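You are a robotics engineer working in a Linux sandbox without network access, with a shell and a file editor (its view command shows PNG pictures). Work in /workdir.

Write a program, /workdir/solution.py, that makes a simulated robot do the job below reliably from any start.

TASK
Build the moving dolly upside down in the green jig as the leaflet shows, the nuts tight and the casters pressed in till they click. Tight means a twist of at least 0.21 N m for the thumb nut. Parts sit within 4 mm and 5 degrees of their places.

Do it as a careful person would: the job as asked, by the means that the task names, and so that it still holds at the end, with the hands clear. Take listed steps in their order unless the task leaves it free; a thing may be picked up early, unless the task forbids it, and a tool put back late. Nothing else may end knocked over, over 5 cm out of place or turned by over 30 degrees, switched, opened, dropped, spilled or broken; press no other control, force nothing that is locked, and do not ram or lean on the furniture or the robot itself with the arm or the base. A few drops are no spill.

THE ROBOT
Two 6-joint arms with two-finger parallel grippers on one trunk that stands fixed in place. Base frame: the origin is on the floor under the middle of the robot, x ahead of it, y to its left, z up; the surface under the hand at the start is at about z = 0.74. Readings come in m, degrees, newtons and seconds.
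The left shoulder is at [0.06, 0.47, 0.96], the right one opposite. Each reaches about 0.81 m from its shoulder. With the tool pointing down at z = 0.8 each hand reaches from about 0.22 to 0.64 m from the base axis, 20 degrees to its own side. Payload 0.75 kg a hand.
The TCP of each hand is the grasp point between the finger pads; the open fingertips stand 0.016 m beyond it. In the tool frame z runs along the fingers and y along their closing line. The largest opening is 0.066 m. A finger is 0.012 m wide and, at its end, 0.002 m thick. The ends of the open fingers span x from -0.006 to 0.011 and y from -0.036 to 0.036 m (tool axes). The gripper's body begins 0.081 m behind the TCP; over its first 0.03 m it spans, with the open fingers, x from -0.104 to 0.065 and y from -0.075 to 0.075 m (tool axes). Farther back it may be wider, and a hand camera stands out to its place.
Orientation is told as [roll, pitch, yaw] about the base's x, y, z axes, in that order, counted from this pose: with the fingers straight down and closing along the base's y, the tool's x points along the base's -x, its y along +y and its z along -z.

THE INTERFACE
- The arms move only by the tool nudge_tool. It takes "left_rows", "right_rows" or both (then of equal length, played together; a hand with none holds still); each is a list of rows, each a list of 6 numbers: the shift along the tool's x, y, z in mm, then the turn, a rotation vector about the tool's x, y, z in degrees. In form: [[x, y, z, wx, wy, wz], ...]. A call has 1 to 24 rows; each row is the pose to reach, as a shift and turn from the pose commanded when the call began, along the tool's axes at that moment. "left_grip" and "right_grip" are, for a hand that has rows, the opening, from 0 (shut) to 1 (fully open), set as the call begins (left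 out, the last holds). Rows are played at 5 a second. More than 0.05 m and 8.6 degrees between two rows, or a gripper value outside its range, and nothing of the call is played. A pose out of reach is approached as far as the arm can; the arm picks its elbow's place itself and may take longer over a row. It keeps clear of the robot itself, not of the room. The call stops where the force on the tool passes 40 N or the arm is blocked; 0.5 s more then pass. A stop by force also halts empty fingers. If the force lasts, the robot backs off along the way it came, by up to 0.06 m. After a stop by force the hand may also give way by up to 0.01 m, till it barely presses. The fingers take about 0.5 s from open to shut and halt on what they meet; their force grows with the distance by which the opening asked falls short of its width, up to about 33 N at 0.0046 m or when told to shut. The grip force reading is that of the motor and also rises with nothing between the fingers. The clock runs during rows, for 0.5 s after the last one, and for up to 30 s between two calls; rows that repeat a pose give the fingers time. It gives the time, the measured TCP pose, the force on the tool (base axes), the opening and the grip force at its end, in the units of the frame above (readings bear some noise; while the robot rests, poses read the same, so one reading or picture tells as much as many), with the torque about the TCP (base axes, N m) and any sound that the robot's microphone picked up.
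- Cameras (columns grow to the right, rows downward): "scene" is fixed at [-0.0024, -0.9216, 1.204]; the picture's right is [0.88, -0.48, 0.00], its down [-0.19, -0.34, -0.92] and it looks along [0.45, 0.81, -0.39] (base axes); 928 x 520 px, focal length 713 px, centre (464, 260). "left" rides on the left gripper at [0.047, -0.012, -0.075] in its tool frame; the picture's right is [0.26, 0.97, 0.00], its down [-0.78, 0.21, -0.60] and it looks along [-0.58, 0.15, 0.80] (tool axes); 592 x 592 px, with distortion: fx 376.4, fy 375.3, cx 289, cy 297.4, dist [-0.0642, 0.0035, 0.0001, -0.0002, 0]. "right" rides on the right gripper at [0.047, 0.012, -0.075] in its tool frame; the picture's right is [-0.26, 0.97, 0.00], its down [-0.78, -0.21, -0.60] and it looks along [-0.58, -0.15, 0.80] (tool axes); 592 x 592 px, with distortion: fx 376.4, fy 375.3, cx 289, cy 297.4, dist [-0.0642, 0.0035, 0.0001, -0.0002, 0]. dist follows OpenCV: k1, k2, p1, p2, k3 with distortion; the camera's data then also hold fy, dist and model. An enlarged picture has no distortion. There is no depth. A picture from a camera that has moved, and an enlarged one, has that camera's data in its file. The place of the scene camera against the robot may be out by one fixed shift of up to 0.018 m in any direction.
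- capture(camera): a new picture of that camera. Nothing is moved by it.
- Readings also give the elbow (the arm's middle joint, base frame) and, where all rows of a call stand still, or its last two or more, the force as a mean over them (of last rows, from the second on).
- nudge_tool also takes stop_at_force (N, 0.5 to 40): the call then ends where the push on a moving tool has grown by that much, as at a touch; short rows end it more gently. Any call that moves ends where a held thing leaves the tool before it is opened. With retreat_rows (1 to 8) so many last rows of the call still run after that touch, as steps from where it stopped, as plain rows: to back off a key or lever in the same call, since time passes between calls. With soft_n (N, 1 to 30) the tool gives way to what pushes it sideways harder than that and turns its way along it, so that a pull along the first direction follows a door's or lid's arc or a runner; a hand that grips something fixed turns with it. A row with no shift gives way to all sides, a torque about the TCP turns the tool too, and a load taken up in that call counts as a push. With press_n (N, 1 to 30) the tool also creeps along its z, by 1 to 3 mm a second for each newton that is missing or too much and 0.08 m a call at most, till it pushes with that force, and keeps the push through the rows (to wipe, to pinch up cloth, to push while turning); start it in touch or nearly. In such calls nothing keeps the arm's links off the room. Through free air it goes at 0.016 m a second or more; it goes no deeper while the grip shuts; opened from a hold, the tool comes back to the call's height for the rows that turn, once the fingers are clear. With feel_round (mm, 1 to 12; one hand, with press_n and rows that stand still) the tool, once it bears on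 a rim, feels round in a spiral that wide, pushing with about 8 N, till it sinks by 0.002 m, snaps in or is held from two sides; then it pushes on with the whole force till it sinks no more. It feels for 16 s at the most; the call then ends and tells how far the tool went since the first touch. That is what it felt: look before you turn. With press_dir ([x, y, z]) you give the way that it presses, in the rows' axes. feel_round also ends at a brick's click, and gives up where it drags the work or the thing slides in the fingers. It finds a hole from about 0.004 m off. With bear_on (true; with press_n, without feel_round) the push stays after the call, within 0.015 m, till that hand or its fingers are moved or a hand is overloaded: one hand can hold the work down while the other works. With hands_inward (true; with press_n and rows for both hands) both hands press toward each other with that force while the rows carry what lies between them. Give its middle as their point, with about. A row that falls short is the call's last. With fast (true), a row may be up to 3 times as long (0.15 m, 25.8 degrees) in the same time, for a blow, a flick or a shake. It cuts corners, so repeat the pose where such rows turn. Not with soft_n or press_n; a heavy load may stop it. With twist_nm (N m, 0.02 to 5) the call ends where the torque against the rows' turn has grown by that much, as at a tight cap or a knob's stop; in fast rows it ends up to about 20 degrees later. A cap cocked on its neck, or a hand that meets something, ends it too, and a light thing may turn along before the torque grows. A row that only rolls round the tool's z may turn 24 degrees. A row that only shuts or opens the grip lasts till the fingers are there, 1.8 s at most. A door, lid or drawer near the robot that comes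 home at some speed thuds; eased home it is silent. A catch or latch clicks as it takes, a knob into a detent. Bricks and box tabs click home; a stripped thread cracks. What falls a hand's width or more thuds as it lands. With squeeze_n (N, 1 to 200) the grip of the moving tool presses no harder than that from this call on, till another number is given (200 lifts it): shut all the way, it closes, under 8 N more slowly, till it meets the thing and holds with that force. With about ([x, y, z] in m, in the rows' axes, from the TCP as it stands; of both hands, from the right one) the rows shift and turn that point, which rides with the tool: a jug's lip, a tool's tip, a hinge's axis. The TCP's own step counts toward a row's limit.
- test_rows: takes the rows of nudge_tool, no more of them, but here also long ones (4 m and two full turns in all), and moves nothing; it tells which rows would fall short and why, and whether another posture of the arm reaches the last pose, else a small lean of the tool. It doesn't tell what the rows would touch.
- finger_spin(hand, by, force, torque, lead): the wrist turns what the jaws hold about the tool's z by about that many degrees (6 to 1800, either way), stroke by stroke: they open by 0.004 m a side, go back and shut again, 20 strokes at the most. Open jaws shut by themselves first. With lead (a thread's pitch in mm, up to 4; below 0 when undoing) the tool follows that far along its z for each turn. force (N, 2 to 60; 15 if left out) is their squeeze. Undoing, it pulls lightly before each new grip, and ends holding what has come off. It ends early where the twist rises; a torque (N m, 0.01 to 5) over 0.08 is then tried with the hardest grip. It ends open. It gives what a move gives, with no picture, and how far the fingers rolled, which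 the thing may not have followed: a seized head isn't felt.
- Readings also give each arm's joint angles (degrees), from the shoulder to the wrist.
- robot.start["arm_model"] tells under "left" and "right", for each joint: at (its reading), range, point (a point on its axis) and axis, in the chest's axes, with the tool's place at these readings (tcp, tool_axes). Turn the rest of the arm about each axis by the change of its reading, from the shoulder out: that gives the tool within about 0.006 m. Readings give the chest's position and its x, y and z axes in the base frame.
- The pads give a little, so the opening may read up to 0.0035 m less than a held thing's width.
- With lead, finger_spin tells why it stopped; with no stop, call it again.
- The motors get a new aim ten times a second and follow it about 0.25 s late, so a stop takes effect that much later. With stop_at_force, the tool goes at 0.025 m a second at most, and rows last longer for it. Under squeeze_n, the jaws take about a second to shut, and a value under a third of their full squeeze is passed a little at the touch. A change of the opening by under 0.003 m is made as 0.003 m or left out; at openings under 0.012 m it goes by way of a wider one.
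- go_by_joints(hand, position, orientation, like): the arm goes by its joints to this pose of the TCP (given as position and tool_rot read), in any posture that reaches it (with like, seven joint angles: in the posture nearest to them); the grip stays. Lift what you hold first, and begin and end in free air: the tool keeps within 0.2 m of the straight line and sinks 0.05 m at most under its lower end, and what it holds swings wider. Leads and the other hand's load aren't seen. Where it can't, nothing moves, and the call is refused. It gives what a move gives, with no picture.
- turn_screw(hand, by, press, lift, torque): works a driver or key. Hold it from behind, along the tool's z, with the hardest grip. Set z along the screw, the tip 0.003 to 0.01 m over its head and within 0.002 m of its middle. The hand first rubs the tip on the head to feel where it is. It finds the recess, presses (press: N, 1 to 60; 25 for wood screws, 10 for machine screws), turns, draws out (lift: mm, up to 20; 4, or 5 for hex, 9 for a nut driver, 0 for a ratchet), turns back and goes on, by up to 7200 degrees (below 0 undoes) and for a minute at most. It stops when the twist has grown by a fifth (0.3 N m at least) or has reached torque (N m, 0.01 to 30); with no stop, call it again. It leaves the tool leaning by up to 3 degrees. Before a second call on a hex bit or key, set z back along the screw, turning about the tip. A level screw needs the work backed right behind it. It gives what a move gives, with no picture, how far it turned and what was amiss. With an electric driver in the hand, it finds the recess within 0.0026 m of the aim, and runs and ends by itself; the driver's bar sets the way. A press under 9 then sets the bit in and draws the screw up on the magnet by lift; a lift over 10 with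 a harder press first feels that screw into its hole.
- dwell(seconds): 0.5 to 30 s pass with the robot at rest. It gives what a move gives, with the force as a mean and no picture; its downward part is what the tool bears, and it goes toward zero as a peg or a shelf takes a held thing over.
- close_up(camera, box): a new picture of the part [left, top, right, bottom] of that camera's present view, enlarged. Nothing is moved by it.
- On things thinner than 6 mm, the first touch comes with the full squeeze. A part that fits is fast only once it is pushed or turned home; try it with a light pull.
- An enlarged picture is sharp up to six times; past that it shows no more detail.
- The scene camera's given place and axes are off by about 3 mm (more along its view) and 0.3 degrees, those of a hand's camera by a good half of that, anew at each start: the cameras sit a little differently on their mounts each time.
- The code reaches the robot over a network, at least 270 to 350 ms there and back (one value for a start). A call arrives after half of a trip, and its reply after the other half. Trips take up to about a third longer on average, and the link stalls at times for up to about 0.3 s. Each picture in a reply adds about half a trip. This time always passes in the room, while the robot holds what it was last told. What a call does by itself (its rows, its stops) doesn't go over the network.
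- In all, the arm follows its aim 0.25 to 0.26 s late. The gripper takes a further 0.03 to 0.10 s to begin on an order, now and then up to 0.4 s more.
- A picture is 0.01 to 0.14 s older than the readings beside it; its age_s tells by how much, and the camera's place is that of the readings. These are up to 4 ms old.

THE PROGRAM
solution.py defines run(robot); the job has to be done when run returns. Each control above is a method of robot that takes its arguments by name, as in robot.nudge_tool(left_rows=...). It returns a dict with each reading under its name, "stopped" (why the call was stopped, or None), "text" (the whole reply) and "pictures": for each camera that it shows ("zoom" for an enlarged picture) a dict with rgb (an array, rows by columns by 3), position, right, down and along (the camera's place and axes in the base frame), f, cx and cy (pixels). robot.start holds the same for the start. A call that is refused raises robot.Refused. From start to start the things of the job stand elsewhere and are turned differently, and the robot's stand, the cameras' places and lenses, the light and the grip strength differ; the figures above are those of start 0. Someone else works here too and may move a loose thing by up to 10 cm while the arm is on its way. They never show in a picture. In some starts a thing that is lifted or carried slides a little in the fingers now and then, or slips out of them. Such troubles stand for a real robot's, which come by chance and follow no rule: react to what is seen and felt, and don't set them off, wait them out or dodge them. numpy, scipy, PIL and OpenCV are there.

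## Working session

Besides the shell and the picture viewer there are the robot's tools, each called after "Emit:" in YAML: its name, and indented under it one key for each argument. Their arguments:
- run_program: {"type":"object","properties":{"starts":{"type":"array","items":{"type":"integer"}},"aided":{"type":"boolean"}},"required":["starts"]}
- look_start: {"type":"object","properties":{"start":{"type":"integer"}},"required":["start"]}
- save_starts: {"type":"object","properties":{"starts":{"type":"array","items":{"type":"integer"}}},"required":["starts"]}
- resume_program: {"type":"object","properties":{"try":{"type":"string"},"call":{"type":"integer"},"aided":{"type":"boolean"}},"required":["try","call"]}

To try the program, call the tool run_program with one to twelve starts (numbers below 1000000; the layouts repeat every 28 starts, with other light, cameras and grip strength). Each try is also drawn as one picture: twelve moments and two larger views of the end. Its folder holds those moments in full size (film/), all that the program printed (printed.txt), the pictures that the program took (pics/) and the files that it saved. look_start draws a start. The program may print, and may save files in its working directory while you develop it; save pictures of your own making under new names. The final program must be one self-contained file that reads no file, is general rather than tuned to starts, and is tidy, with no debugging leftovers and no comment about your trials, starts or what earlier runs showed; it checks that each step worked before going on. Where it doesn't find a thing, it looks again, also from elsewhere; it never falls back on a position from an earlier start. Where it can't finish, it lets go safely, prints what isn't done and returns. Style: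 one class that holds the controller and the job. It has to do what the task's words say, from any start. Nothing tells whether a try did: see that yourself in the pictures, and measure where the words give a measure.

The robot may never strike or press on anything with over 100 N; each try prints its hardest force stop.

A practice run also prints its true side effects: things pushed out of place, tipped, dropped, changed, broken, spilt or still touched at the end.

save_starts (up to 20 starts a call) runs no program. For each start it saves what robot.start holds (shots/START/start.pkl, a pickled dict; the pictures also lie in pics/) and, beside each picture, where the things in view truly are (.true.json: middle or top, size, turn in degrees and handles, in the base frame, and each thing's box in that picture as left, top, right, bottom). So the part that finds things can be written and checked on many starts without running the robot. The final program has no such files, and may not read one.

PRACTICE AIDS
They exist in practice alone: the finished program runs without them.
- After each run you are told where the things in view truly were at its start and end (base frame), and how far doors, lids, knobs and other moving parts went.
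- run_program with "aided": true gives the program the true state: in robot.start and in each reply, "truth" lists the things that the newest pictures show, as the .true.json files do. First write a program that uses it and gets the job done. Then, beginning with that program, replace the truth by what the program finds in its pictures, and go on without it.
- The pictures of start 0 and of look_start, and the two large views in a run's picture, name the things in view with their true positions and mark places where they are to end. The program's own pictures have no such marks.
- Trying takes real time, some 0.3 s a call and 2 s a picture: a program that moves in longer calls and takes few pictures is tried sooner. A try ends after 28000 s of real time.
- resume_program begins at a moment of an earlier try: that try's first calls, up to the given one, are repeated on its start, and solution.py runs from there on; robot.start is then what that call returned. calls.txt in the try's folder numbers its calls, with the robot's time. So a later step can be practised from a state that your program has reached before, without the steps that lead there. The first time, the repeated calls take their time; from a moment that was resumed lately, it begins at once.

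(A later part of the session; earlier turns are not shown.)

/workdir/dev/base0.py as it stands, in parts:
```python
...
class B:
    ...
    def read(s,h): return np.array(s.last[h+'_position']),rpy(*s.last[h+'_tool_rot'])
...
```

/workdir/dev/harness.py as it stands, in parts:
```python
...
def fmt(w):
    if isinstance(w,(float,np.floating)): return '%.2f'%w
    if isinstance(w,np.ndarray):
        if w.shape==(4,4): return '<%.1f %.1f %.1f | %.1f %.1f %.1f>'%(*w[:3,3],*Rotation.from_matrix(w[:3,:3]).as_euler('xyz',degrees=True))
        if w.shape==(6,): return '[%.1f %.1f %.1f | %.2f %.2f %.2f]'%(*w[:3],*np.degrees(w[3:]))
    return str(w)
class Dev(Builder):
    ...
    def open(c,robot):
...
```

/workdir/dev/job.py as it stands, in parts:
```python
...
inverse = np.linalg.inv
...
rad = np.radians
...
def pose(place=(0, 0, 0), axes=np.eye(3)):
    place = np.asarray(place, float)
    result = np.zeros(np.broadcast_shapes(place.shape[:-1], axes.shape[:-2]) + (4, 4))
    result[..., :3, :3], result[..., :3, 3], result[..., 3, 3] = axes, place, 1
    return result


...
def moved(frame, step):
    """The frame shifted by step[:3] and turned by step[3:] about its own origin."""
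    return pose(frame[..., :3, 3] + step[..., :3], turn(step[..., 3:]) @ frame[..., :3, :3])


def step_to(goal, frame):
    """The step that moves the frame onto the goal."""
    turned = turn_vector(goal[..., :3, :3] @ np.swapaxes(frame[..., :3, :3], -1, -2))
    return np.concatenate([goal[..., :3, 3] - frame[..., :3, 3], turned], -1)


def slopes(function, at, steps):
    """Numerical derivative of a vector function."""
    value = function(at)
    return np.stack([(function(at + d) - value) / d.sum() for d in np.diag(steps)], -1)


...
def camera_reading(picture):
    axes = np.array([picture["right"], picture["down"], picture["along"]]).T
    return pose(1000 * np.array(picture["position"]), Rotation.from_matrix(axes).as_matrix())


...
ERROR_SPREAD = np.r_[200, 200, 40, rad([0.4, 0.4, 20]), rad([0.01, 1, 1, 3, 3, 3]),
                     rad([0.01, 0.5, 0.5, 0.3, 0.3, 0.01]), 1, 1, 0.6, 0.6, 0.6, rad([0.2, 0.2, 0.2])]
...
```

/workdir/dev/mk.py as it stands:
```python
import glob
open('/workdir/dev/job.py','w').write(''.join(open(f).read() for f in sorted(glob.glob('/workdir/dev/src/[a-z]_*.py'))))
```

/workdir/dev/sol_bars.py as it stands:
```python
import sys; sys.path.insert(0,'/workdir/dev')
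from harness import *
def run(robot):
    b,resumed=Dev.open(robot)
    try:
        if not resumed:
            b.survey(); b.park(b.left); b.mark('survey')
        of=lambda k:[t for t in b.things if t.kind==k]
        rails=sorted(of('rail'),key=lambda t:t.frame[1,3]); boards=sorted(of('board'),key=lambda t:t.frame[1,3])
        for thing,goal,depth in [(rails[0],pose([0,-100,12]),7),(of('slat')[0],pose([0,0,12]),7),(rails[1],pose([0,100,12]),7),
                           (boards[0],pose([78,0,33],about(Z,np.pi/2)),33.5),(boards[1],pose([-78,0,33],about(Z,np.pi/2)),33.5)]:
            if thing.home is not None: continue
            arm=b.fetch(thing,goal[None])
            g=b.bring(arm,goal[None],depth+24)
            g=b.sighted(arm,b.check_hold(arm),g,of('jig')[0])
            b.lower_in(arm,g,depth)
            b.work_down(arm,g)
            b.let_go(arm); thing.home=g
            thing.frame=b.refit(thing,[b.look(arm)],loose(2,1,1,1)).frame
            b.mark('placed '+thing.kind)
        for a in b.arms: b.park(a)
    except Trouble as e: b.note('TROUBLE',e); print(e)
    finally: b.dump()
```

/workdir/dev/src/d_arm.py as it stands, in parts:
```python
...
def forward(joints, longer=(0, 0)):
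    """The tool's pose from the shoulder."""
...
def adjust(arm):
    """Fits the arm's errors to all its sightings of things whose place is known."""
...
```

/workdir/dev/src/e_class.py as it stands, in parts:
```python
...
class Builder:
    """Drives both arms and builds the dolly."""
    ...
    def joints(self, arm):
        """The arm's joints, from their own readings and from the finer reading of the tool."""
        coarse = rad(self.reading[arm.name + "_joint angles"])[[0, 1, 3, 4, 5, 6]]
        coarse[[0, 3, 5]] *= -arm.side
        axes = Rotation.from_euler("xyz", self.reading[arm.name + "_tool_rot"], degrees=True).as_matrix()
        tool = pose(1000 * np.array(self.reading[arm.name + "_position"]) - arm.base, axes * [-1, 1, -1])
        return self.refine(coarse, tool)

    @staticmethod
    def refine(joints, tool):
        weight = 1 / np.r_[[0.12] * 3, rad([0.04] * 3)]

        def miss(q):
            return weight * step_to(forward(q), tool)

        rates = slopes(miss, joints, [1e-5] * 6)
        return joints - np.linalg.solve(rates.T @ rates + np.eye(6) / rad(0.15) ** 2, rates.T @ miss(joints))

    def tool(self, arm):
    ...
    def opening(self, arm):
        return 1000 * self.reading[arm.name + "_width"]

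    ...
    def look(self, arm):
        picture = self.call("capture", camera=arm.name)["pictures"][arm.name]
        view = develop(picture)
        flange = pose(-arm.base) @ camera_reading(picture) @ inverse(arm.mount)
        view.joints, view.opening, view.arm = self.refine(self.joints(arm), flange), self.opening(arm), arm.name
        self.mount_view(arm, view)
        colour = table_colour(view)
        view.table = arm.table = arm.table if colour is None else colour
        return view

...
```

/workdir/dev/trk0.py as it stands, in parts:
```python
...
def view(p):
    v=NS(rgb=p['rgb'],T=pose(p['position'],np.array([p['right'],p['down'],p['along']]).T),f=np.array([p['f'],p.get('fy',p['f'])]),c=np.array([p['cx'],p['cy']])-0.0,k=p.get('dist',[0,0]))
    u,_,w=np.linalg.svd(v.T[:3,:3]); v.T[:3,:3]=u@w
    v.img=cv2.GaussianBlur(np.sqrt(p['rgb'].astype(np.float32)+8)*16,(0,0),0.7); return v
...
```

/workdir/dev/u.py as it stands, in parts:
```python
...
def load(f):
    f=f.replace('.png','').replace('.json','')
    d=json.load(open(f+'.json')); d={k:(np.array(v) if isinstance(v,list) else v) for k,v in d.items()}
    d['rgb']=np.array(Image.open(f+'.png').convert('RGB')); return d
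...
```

```bash
cd /workdir; grep -E 'TAP|>>|TROU' runs/020_start1/log.txt | cut -c5-260
```

```text
  225.6 c2 TAP rub 2.0 0.0 0.0 [ 1.75 -0.26  7.82] 2 [3.53 1.54 8.03] 3 [ 1.48 -0.58  7.83] 4 [1.88 0.52 8.25] 5 [ 0.99 -2.85  3.56] seen [0.4 -0.1 3.8 | -1.73 0.47 -0.58]
  245.5 c2 TAP rub -2.0 0.0 0.0 [-2.23  0.43  7.77] 2 [-1.34  0.91  7.69] 3 [-0.21  0.12  7.76] 4 [-1.39 -1.49  7.49] 5 [-1.57 -2.88  4.76] seen [-2.7 -0.2 3.9 | -1.01 2.16 -0.66]
  265.2 c2 TAP rub 0.0 2.0 0.0 [0.04 2.1  7.66] 2 [-0.19  2.03  7.7 ] 3 [-0.22  1.73  7.75] 4 [0.35 2.26 7.72] 5 [1.35 1.09 7.96] seen [0.7 4.0 7.8 | -0.16 -0.02 -0.49]
  285.2 c2 TAP rub 0.0 -2.0 0.0 [-1.77 -2.41  7.45] 2 [-1.87 -1.48  7.03] 3 [-3.88 -3.07  4.88] 4 [-1.11 -3.04  4.47] 5 [-1.29 -2.34  4.25] seen [-2.9 0.6 3.8 | -0.25 2.15 0.03]
  304.9 c2 TAP rub 1.5 1.5 0.4 [1.58 1.28 7.71] 2 [1.18 1.89 7.73] 3 [1.11 1.39 7.63] 4 [0.06 1.17 7.6 ] 5 [1.47 0.93 7.29] seen [1.1 3.7 7.4 | 0.39 -0.06 -0.03]
  324.8 c3 TAP rub -1.5 -1.5 -0.4 [-0.81 -1.73  7.19] 2 [-1.13 -1.58  5.94] 3 [-1.41 -3.39  4.64] 4 [-0.94 -2.51  4.43] 5 [-0.24 -3.29 -0.13] seen [-1.1 -0.3 0.3 | -0.55 -0.24 -0.65]
  346.8 c3   >> nudge_tool the right tool went since the first touch: [-0.0039, -0.0047, -0.0043]
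  347.9 c3 TAP feel 2.0 0.0 0.0 [-0.32 -4.52  3.82] seen [-1.7 -1.1 3.8 | 0.07 2.11 -0.04]
  368.0 c3   >> nudge_tool the right tool went since the first touch: [0.0011, -0.0046, -0.0085]
  368.0 c3   >> nudge_tool stopped in row 1 (right hand): it sank and bears again, or is held from two sides; the commanded pose is now the measured one
  369.1 c3 TAP feel -2.0 0.0 0.0 [-0.63 -3.55 -0.48] seen [-1.1 -1.0 0.1 | 1.42 -0.11 -0.02]
  391.1 c3   >> nudge_tool the right tool went since the first touch: [0.0001, -0.0024, -0.002]
  392.2 c3 TAP feel 0.0 2.0 0.0 [-0.28 -0.91  6.18] seen [-1.1 2.5 6.7 | 2.60 -0.06 -0.16]
  414.6 c3   >> nudge_tool the right tool went since the first touch: [-0.0017, -0.0023, -0.003]
  415.6 c3 TAP feel 0.0 -2.0 0.0 [-1.07 -3.83 -2.54] seen [-1.3 -1.0 -0.3 | 0.42 -0.13 -0.02]
  437.6 c3   >> nudge_tool the right tool went since the first touch: [-0.003, -0.0049, -0.005]
  438.7 c3 TAP feel 1.5 1.5 0.4 [-0.1  -1.67  3.47] seen [-0.1 1.5 4.7 | 1.58 -2.61 1.35]
  449.7 c3   >> nudge_tool the right tool went since the first touch: [0.0002, -0.0005, -0.005]
  449.7 c3   >> nudge_tool stopped in row 1 (right hand): it sank and bears again, or is held from two sides; the commanded pose is now the measured one
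  450.8 c4 TAP feel -1.5 -1.5 -0.4 [ 0.04 -2.44  0.19] seen [-0.8 0.4 -0.2 | 0.07 -0.15 -0.06]
```

```bash
cd /workdir; cat > dev/disc.py <<'E'
import sys; sys.path.insert(0,'/workdir/dev')
from harness import *
import glob
run=sys.argv[1]
calls=pickle.load(open(f'runs/{run}/calls.pkl','rb')); arms={x.name:x for x in pickle.load(open(f'runs/{run}/arms.pkl','rb'))}
b=Builder.__new__(Builder)
for n,c,k,r in calls:
    if 'left_position' in r: b.reading=r
    if c=='capture' and n<int(sys.argv[2]):
        v=pickle.load(open(f'runs/{run}/v{n:04d}.pkl','rb')); a=arms[v['arm']]; q=b.joints(a)
        d=step_to(forward(v['joints']),forward(q)); print(n,a.name,np.degrees(q).round(0),fmt(d),'left_position' in r)
E
python3 dev/disc.py 018_start1 104 | cut -c1-140 | awk 'NR<18 || NR>28'
```

```text
5 right [ 65.  31.  52. -15.  97.   5.] [1.3 1.1 0.3 | 0.16 0.02 0.04] False
7 right [ 42.  33.  58.   2.  91. -47.] [0.8 1.9 -0.1 | 0.17 0.08 -0.06] False
9 right [ 33.   9. 121.  46.  25.  53.] [-1.0 1.0 -0.8 | -0.05 0.07 -0.07] False
11 right [ 51.  19. 101. -12.  50. 132.] [-1.6 1.0 -0.3 | -0.12 0.12 -0.04] False
14 right [  50.   26.   76.  -10.   66. -137.] [-0.8 3.1 0.7 | -0.03 0.07 0.05] False
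16 right [ 35.  27.  90.   3.  49. -93.] [0.6 2.7 0.3 | 0.09 0.07 -0.01] False
18 right [ 40.  11. 117.  11.  35.  -8.] [1.3 0.6 0.0 | 0.01 -0.02 -0.03] False
20 right [26. 30. 97. 65. 47. 95.] [-1.8 2.2 0.6 | -0.05 0.10 -0.03] False
22 right [ 30.   5. 101.  12.  28.  58.] [-0.3 0.5 -0.9 | -0.08 0.05 -0.02] False
24 right [ 33.  38.  54.  10.  65. 138.] [-2.0 1.9 -0.5 | -0.12 0.17 -0.03] False
26 right [ 32.  -1. 110.  23.  66.  89.] [-1.9 0.6 -0.6 | -0.10 0.14 0.03] False
28 right [ -6. -10. 119.  21.  76.  51.] [-1.6 0.8 -0.4 | -0.11 0.12 0.03] False
30 right [-14.  14.  92.  26.  76.  71.] [-1.1 1.2 -0.2 | -0.10 0.08 0.02] False
32 right [ -7.  31.  65.  18.  68. 104.] [-1.7 2.1 0.1 | -0.15 0.21 0.05] False
34 right [  6.  34.  61.  18.  68. 118.] [-1.7 2.4 -0.3 | -0.10 0.18 0.01] False
36 right [ 10.  16.  88.  20.  69. 105.] [-1.9 1.8 -0.2 | -0.10 0.15 0.03] False
39 left [-68.  25.  66.  19.  79.  12.] [0.5 0.8 0.0 | -0.12 0.10 -0.05] False
65 right [ 23.  19. 118.   3.  44.  22.] [0.0 0.2 -0.0 | 0.01 -0.02 -0.03] False
71 right [ 24.  20. 119.   3.  42.  22.] [0.4 0.2 -0.1 | -0.03 0.02 -0.01] False
73 right [35. 37. 84.  4. 60. 34.] [-0.2 0.4 0.1 | 0.02 0.02 -0.02] False
77 right [35. 40. 84.  4. 56. 34.] [-0.6 -0.1 -0.6 | -0.06 0.19 0.05] False
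79 right [35. 41. 84.  4. 56. 34.] [-0.1 0.0 -0.2 | -0.01 0.02 -0.02] False
82 right [36. 33. 82.  3. 66. 34.] [-0.1 0.3 -0.1 | -0.01 0.01 -0.02] False
84 right [21. 61. 45. 33. 60. 99.] [-1.7 1.9 -0.4 | -0.08 0.14 0.01] False
90 right [20. 62. 47. 33. 58. 98.] [-1.8 1.8 -0.2 | -0.11 0.11 0.06] False
94 right [  56.   39.   88.  -35.   46. -101.] [-0.8 3.1 -0.3 | 0.05 0.18 0.03] False
98 right [ 56.  42.  88. -37.  43. -97.] [-0.7 2.9 -0.2 | 0.06 0.15 0.07] False
102 right [ 56.  41.  88. -38.  42. -97.] [-0.5 3.0 -0.2 | 0.02 0.11 0.03] False
```

```bash
cd /workdir; cat > dev/disc2.py <<'E'
import sys; sys.path.insert(0,'/workdir/dev')
from harness import *
from scipy.optimize import least_squares
for run in sys.argv[1:]:
  calls=pickle.load(open(f'runs/{run}/calls.pkl','rb')); arms={x.name:x for x in pickle.load(open(f'runs/{run}/arms.pkl','rb'))}
  b=Builder.__new__(Builder); P={'left':[],'right':[]}
  for n,c,k,r in calls:
    if 'left_position' in r: b.reading=r
    if c=='capture':
        v=pickle.load(open(f'runs/{run}/v{n:04d}.pkl','rb')); a=arms[v['arm']]; P[a.name].append((forward(b.joints(a)),forward(v['joints'])@a.mount,v['joints'],b.joints(a)))
  for name,a in arms.items():
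    F=np.array([p[0] for p in P[name]]); C=np.array([p[1] for p in P[name]])
    res=lambda x: step_to(moved(F@moved(a.mount,x[:6]),x[6:]),C)
    x=least_squares(lambda x:(res(x)*[1,1,1,300,300,300]).ravel(),np.zeros(12)).x; r=res(x)
    print(run,name,'mount',fmt(moved(a.mount,x[:6])),'base err',fmt(x[6:]),'rms',fmt(r.std(0)),'seen',fmt(inverse(a.fingers)))
    e0=adjust(a).mean()
    for s in a.sightings: s.joints=next(p[3] for p in P[name] if np.allclose(p[2],s.joints))
    e1=adjust(a).mean(); print('    adjust %.2f -> %.2f'%(e0,e1),fmt(a.errors[20:]),np.degrees(a.errors[12:18]),a.errors[18:20])
E
python3 dev/disc2.py 018_start1 018_start2 018_start4
```

```text
018_start1 right mount <47.2 12.7 -75.5 | -36.6 -0.0 105.0> base err [-0.3 1.6 0.4 | -0.00 0.07 0.01] rms [0.2 0.2 0.2 | 0.04 0.04 0.03] seen <47.3 13.5 -77.1 | -36.6 0.0 104.9>
    adjust 0.61 -> 0.76 [0.2 -0.2 0.3 | -0.20 -0.26 0.03] [ 0.   -0.23 -0.14 -0.12 -0.31  0.  ] [-0.73 -0.16]
018_start1 left mount <47.0 -12.3 -75.6 | -36.6 -0.0 75.2> base err [0.8 0.9 1.3 | -0.00 0.08 -0.09] rms [0.2 0.1 0.2 | 0.04 0.03 0.03] seen <45.7 -11.6 -75.6 | -36.6 0.0 75.2>
    adjust 0.74 -> 0.76 [0.3 0.2 -0.3 | -0.21 -0.19 -0.00] [ 0.   -0.15  0.23 -0.06 -0.09  0.  ] [-0.74  0.67]
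018_start2 right mount <47.2 12.6 -75.4 | -36.6 -0.0 104.9> base err [-0.3 1.0 0.4 | -0.02 0.03 0.01] rms [0.2 0.2 0.2 | 0.04 0.03 0.04] seen <49.3 13.3 -76.7 | -36.6 -0.1 104.9>
    adjust 0.51 -> 0.53 [-0.1 -0.1 -0.1 | -0.04 0.03 0.00] [ 0.   -0.14  0.01 -0.11 -0.15  0.  ] [-0.46  0.01]
018_start2 left mount <47.0 -12.3 -75.4 | -36.6 -0.0 75.1> base err [0.5 0.7 1.0 | -0.04 0.02 -0.06] rms [0.2 0.2 0.2 | 0.03 0.05 0.04] seen <47.0 -12.9 -73.3 | -36.6 -0.1 75.1>
    adjust 0.74 -> 0.73 [0.1 0.2 -0.3 | 0.06 -0.11 -0.04] [ 0.   -0.33  0.16 -0.01 -0.25  0.  ] [-1.27 -0.09]
018_start4 right mount <47.1 12.5 -75.4 | -36.6 -0.0 104.8> base err [1.5 0.1 0.6 | -0.01 -0.10 -0.04] rms [0.2 0.1 0.2 | 0.03 0.03 0.03] seen <48.5 12.9 -75.0 | -36.6 -0.0 104.8>
    adjust 0.65 -> 0.65 [-0.1 -0.1 -0.2 | -0.05 0.16 0.02] [ 0.   -0.12  0.27  0.02 -0.11  0.  ] [-0.51  0.16]
018_start4 left mount <47.1 -12.5 -75.5 | -36.6 0.0 75.1> base err [0.8 -0.7 1.3 | -0.07 -0.11 -0.06] rms [0.1 0.1 0.2 | 0.03 0.04 0.06] seen <46.6 -13.6 -75.9 | -36.7 -0.1 75.2>
    adjust 0.62 -> 0.66 [0.2 0.1 -0.2 | -0.09 -0.06 -0.02] [ 0.   -0.16  0.16 -0.04 -0.09  0.  ] [-0.66  0.43]
```

```bash
cd /workdir; cat > dev/disc3.py <<'E'
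import sys; sys.path.insert(0,'/workdir/dev')
from harness import *
job.ERROR_SPREAD[20:23]=3; job.ERROR_SPREAD[23:]=rad(.5)
for run in sys.argv[1:]:
  calls=pickle.load(open(f'runs/{run}/calls.pkl','rb')); arms={x.name:x for x in pickle.load(open(f'runs/{run}/arms.pkl','rb'))}
  b=Builder.__new__(Builder); P={'left':[],'right':[]}
  for n,c,k,r in calls:
    if 'left_position' in r: b.reading=r
    if c=='capture':
        v=pickle.load(open(f'runs/{run}/v{n:04d}.pkl','rb')); a=arms[v['arm']]; P[a.name].append((0,0,v['joints'],b.joints(a)))
  for name,a in arms.items():
    for s in a.sightings: s.joints=next(p[3] for p in P[name] if np.allclose(p[2],s.joints))
    e1=adjust(a).mean(); print(run,name,'%.2f'%e1,'calib',fmt(moved(inverse(a.fingers),a.errors[20:])),'+-',np.sqrt(np.diag(a.doubt))[20:23],'seen',fmt(inverse(a.fingers)))
E
python3 dev/disc3.py 018_start1 018_start2 018_start4 012_start1 012_start2 011_start5 011_start6
```

```text
018_start1 right 0.76 calib <47.6 13.3 -76.2 | -36.8 0.3 104.9> +- [0.27 0.49 0.9 ] seen <47.3 13.5 -77.1 | -36.6 0.0 104.9>
018_start1 left 0.74 calib <46.2 -11.3 -76.5 | -36.9 0.2 75.3> +- [0.27 0.45 0.85] seen <45.7 -11.6 -75.6 | -36.6 0.0 75.2>
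018_start2 right 0.53 calib <49.2 13.2 -76.9 | -36.6 -0.0 104.9> +- [0.27 0.49 0.94] seen <49.3 13.3 -76.7 | -36.6 -0.1 104.9>
018_start2 left 0.71 calib <47.2 -12.7 -74.5 | -36.7 -0.2 75.0> +- [0.27 0.46 0.91] seen <47.0 -12.9 -73.3 | -36.6 -0.1 75.1>
018_start4 right 0.65 calib <48.5 12.8 -75.5 | -36.4 -0.0 104.9> +- [0.27 0.48 0.96] seen <48.5 12.9 -75.0 | -36.6 -0.0 104.8>
018_start4 left 0.66 calib <46.9 -13.4 -76.4 | -36.8 -0.0 75.2> +- [0.27 0.45 0.87] seen <46.6 -13.6 -75.9 | -36.7 -0.1 75.2>
012_start1 right 0.79 calib <47.5 13.2 -77.8 | -36.9 0.3 104.9> +- [0.27 0.48 0.93] seen <47.3 13.5 -77.1 | -36.6 0.0 104.9>
012_start1 left 0.88 calib <46.3 -11.4 -76.2 | -37.0 0.2 75.3> +- [0.27 0.45 0.86] seen <45.7 -11.6 -75.6 | -36.6 0.0 75.2>
012_start2 right 0.68 calib <49.2 13.4 -76.8 | -36.6 -0.1 104.9> +- [0.27 0.49 0.96] seen <49.3 13.3 -76.7 | -36.6 -0.1 104.9>
012_start2 left 0.64 calib <47.2 -12.6 -74.4 | -36.7 -0.3 75.0> +- [0.27 0.46 0.91] seen <47.0 -12.9 -73.4 | -36.6 -0.1 75.1>
011_start5 right 0.51 calib <48.4 11.5 -74.7 | -36.8 0.1 104.9> +- [0.24 0.47 0.9 ] seen <48.6 11.5 -76.0 | -36.7 0.0 104.9>
011_start5 left 0.55 calib <45.6 -12.5 -77.5 | -36.7 -0.0 75.2> +- [0.28 0.44 0.83] seen <45.6 -12.8 -77.2 | -36.7 -0.0 75.2>
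011_start6 right 0.80 calib <44.4 11.6 -72.4 | -36.6 0.1 104.9> +- [0.26 0.45 0.98] seen <44.6 11.4 -73.2 | -36.7 0.0 104.9>
011_start6 left 0.65 calib <49.0 -11.1 -78.7 | -36.6 -0.1 75.2> +- [0.27 0.47 0.87] seen <48.8 -11.3 -78.0 | -36.6 -0.1 75.2>
```

```bash
cd /workdir; python3 - <<'E'
p='dev/src/e_class.py'; s=open(p).read()
s=s.replace('''        flange = pose(-arm.base) @ camera_reading(picture) @ inverse(arm.mount)
        view.joints, view.opening, view.arm = self.refine(self.joints(arm), flange), self.opening(arm), arm.name
''','''        view.joints, view.opening, view.arm = self.joints(arm), self.opening(arm), arm.name
''')
s=s.replace('''        return self.refine(coarse, tool)

    @staticmethod
    def refine(joints, tool):
        weight = 1 / np.r_[[0.12] * 3, rad([0.04] * 3)]

        def miss(q):
            return weight * step_to(forward(q), tool)

        rates = slopes(miss, joints, [1e-5] * 6)
        return joints - np.linalg.solve(rates.T @ rates + np.eye(6) / rad(0.15) ** 2, rates.T @ miss(joints))
''','''
        def miss(joints):
            return step_to(forward(joints), tool) / np.r_[[0.12] * 3, rad([0.04] * 3)]

        rates = slopes(miss, coarse, [1e-5] * 6)
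        return coarse - np.linalg.solve(rates.T @ rates + np.eye(6) / rad(0.15) ** 2, rates.T @ miss(coarse))
''')
open(p,'w').write(s)
E
python3 dev/mk.py; sed -i 's/,7),/,7.7),/g' dev/sol_bars.py; cp dev/sol_bars.py solution.py; rm ck/*
```

```text
(no output)
```

Emit:
run_program:
  starts: [1,4,5]

```text
start 1: the program ran to its end; ended at 148 s after 65 calls; force stops 0; side effects: none; picture: runs/021_start1/film.png
truly, at the start (base frame, m): middle slat middle [0.625, -0.126, 0.759], turned -3.0 degrees; carpeted rail middle [0.379, -0.32, 0.767], turned -90.0 degrees; long board middle [0.495, 0.145, 0.749], turned 1.0 degrees; carpeted rail middle [0.514, 0.36, 0.767], turned 51.0 degrees; long board middle [0.473, 0.223, 0.749], turned 2.0 degrees; washer middle [0.36, -0.493, 0.757], turned -90.0 degrees; washer middle [0.42, -0.493, 0.757], turned -90.0 degrees; washer middle [0.48, -0.493, 0.757], turned -90.0 degrees; washer middle [0.524, -0.495, 0.753], turned -90.0 degrees; thumb nut middle [0.63, -0.283, 0.747], turned -17.0 degrees; caster middle [0.545, -0.293, 0.755], turned -92.0 degrees; thumb nut middle [0.429, -0.443, 0.747], turned 120.0 degrees; caster middle [0.284, -0.465, 0.755], turned -34.0 degrees; thumb nut middle [0.62, -0.494, 0.747], turned 113.0 degrees; caster middle [0.622, -0.389, 0.755], turned -4.0 degrees; thumb nut middle [0.533, -0.454, 0.747], turned 163.0 degrees
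truly, at the end (base frame, m): middle slat middle [0.625, -0.126, 0.759], turned -3.0 degrees; carpeted rail middle [0.361, -0.287, 0.767], turned -90.0 degrees; long board middle [0.495, 0.145, 0.749], turned 1.0 degrees; carpeted rail middle [0.514, 0.36, 0.767], turned 51.0 degrees; long board middle [0.473, 0.223, 0.749], turned 2.0 degrees; washer middle [0.36, -0.493, 0.757], turned -90.0 degrees; washer middle [0.42, -0.493, 0.757], turned -90.0 degrees; washer middle [0.48, -0.493, 0.757], turned -90.0 degrees; washer middle [0.524, -0.495, 0.753], turned -90.0 degrees; thumb nut middle [0.63, -0.283, 0.747], turned -17.0 degrees; caster middle [0.545, -0.293, 0.755], turned -92.0 degrees; thumb nut middle [0.429, -0.443, 0.747], turned 120.0 degrees; caster middle [0.284, -0.465, 0.755], turned -34.0 degrees; thumb nut middle [0.62, -0.494, 0.747], turned 113.0 degrees; caster middle [0.622, -0.389, 0.755], turned -4.0 degrees; thumb nut middle [0.533, -0.454, 0.747], turned 163.0 degrees
the rail is not where it was

start 4: the program ran to its end; ended at 153 s after 65 calls; force stops 0; side effects: none; picture: runs/021_start4/film.png
truly, at the start (base frame, m): middle slat middle [0.616, -0.121, 0.759], turned 3.0 degrees; carpeted rail middle [0.405, -0.309, 0.767], turned 91.0 degrees; long board middle [0.469, 0.149, 0.749], turned 0.0 degrees; carpeted rail middle [0.484, 0.315, 0.767], turned -89.0 degrees; long board middle [0.489, 0.22, 0.749], turned 179.0 degrees; washer middle [0.36, -0.493, 0.757], turned -90.0 degrees; washer middle [0.42, -0.493, 0.757], turned -90.0 degrees; washer middle [0.48, -0.493, 0.757], turned -90.0 degrees; washer middle [0.54, -0.493, 0.757], turned -90.0 degrees; thumb nut middle [0.619, -0.452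, 0.747], turned 24.0 degrees; caster middle [0.288, -0.18, 0.755], turned -130.0 degrees; thumb nut middle [0.636, -0.294, 0.747], turned 115.0 degrees; caster middle [0.285, -0.544, 0.753], turned 177.0 degrees; thumb nut middle [0.284, -0.46, 0.747], turned 101.0 degrees; caster middle [0.41, -0.44, 0.755], turned 52.0 degrees; thumb nut middle [0.658, -0.388, 0.747], turned 179.0 degrees
truly, at the end (base frame, m): middle slat middle [0.616, -0.121, 0.759], turned 3.0 degrees; carpeted rail middle [0.469, -0.32, 0.767], turned 92.0 degrees; long board middle [0.469, 0.149, 0.749], turned 0.0 degrees; carpeted rail middle [0.484, 0.315, 0.767], turned -89.0 degrees; long board middle [0.489, 0.22, 0.749], turned 179.0 degrees; washer middle [0.36, -0.493, 0.757], turned -90.0 degrees; washer middle [0.42, -0.493, 0.757], turned -90.0 degrees; washer middle [0.54, -0.493, 0.757], turned -90.0 degrees; thumb nut middle [0.619, -0.452, 0.747], turned 24.0 degrees; caster middle [0.288, -0.18, 0.755], turned -130.0 degrees; thumb nut middle [0.636, -0.294, 0.747], turned 115.0 degrees; caster middle [0.285, -0.544, 0.753], turned 177.0 degrees; thumb nut middle [0.284, -0.46, 0.747], turned 101.0 degrees; caster middle [0.41, -0.44, 0.755], turned 52.0 degrees; thumb nut middle [0.658, -0.388, 0.747], turned 179.0 degrees; caster middle [0.721, -0.411, 0.755], turned 15.0 degrees
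the rail is not where it was

start 5: the program ran to its end; ended at 187 s after 86 calls; force stops 0; side effects: none; picture: runs/021_start5/film.png
truly, at the start (base frame, m): middle slat middle [0.626, -0.053, 0.759], turned 0.0 degrees; carpeted rail middle [0.406, -0.295, 0.767], turned -86.0 degrees; long board middle [0.483, 0.14, 0.749], turned -2.0 degrees; carpeted rail middle [0.385, 0.303, 0.767], turned 93.0 degrees; long board middle [0.469, 0.221, 0.749], turned 0.0 degrees; washer middle [0.36, -0.493, 0.757], turned -90.0 degrees; washer middle [0.436, -0.494, 0.753], turned -88.0 degrees; washer middle [0.48, -0.493, 0.757], turned -90.0 degrees; washer middle [0.522, -0.498, 0.753], turned -86.0 degrees; thumb nut middle [0.557, -0.289, 0.747], turned -9.0 degrees; caster middle [0.288, -0.375, 0.755], turned -49.0 degrees; thumb nut middle [0.617, -0.218, 0.747], turned -33.0 degrees; caster middle [0.547, -0.439, 0.755], turned -108.0 degrees; thumb nut middle [0.326, -0.53, 0.747], turned -125.0 degrees; caster middle [0.689, -0.492, 0.755], turned -3.0 degrees; thumb nut middle [0.298, -0.451, 0.747], turned 177.0 degrees
truly, at the end (base frame, m): middle slat middle [0.626, -0.053, 0.759], turned 0.0 degrees; carpeted rail middle [0.445, -0.177, 0.779], turned -90.0 degrees; long board middle [0.483, 0.14, 0.749], turned -2.0 degrees; carpeted rail middle [0.385, 0.303, 0.767], turned 93.0 degrees; long board middle [0.469, 0.221, 0.749], turned 0.0 degrees; washer middle [0.36, -0.493, 0.757], turned -90.0 degrees; washer middle [0.436, -0.494, 0.753], turned -88.0 degrees; washer middle [0.48, -0.493, 0.757], turned -90.0 degrees; washer middle [0.522, -0.498, 0.753], turned -86.0 degrees; thumb nut middle [0.557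, -0.289, 0.747], turned -9.0 degrees; caster middle [0.288, -0.375, 0.755], turned -49.0 degrees; thumb nut middle [0.617, -0.218, 0.747], turned -33.0 degrees; caster middle [0.547, -0.439, 0.755], turned -108.0 degrees; thumb nut middle [0.326, -0.53, 0.747], turned -125.0 degrees; caster middle [0.689, -0.492, 0.755], turned -3.0 degrees; caster middle [0.775, -0.339, 0.755], turned 28.0 degrees
truly, parts that move: first dolly wheel turns from 0 (shut) to 360 (open) degrees: -0 at the start, -0 to -0 on the way, -0 at the end; second dolly wheel turns from 0 (shut) to 360 (open) degrees: -0.9 at the start, -0.9 to -0.9 on the way, -0.9 at the end
no arm can take the slat where it has to go
```

```bash
cd /workdir; for s in 1 4 5; do echo; sed -n '/MARK survey/,$p' runs/021_start$s/log.txt | grep -E 'over|sighted|MARK|TROUBLE|fetch|>>' | cut -c1-5,12-130 | head -44; done
```

```text
  63  c17 MARK survey call 63
  63  c17 fetch rail right <3.0 0.0 23.0 | 180.0 0.0 180.0> <0.0 -100.0 12.0 | 0.0 0.0 0.0>
  65  c17 TROUBLE the rail is not where it was

  63  c22 MARK survey call 63
  63  c22 fetch rail right <3.0 0.0 23.0 | 180.0 0.0 180.0> <0.0 -100.0 12.0 | 0.0 0.0 0.0>
  65  c22 TROUBLE the rail is not where it was

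  63  c17 MARK survey call 63
  63  c17 fetch rail right <3.0 0.0 23.0 | 180.0 0.0 180.0> <0.0 -100.0 12.0 | 0.0 0.0 0.0>
  73  c18 sighted jig 0.70 112 [0.3 0.4 0.1 | 0.01 -0.03 -0.08]
  77  c18 over [0.3 0.1 4.8 | 0.15 2.09 -0.09]
  81  c18 over [0.7 0.9 3.0 | 0.00 0.26 0.05]
  83  c18 over [0.9 1.3 0.9 | 0.07 -0.10 -0.03]
  86  c19 MARK placed rail call 86
  86  c19 TROUBLE no arm can take the slat where it has to go
```

```bash
cd /workdir && ls dev dev/src && wc -l dev/src/*.py && ls runs | tail -20
```

```text
dev:
__pycache__
an1.py
an2.py
an3.py
an4.py
an5.py
an6.py
an7.py
an8.py
base0.py
cast0.py
cast1.py
col1.py
det1.py
det2.py
det3.py
det4.py
dims1.py
dims2.py
disc.py
disc2.py
disc3.py
fing.py
fing2.py
fing3.py
fing4.py
harness.py
jit.py
jit2.py
job.py
kin.py
leaf0.py
leaf1.py
mk.py
mont.py
plan0.py
plot.py
recal.py
show.py
sol_bars.py
src
stiff.py
trk0.py
u.py

dev/src:
a_geometry.py
b_parts.py
c_vision.py
d_arm.py
e_class.py
  168 dev/src/a_geometry.py
   81 dev/src/b_parts.py
  398 dev/src/c_vision.py
  239 dev/src/d_arm.py
  529 dev/src/e_class.py
 1415 total
011_start4
011_start5
011_start6
011_start8
011_start9
012_start1
012_start2
013_start1
014_start1
015_start1
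016_start1
017_start1
018_start1
018_start2
018_start4
019_start1
020_start1
021_start1
021_start4
021_start5
```

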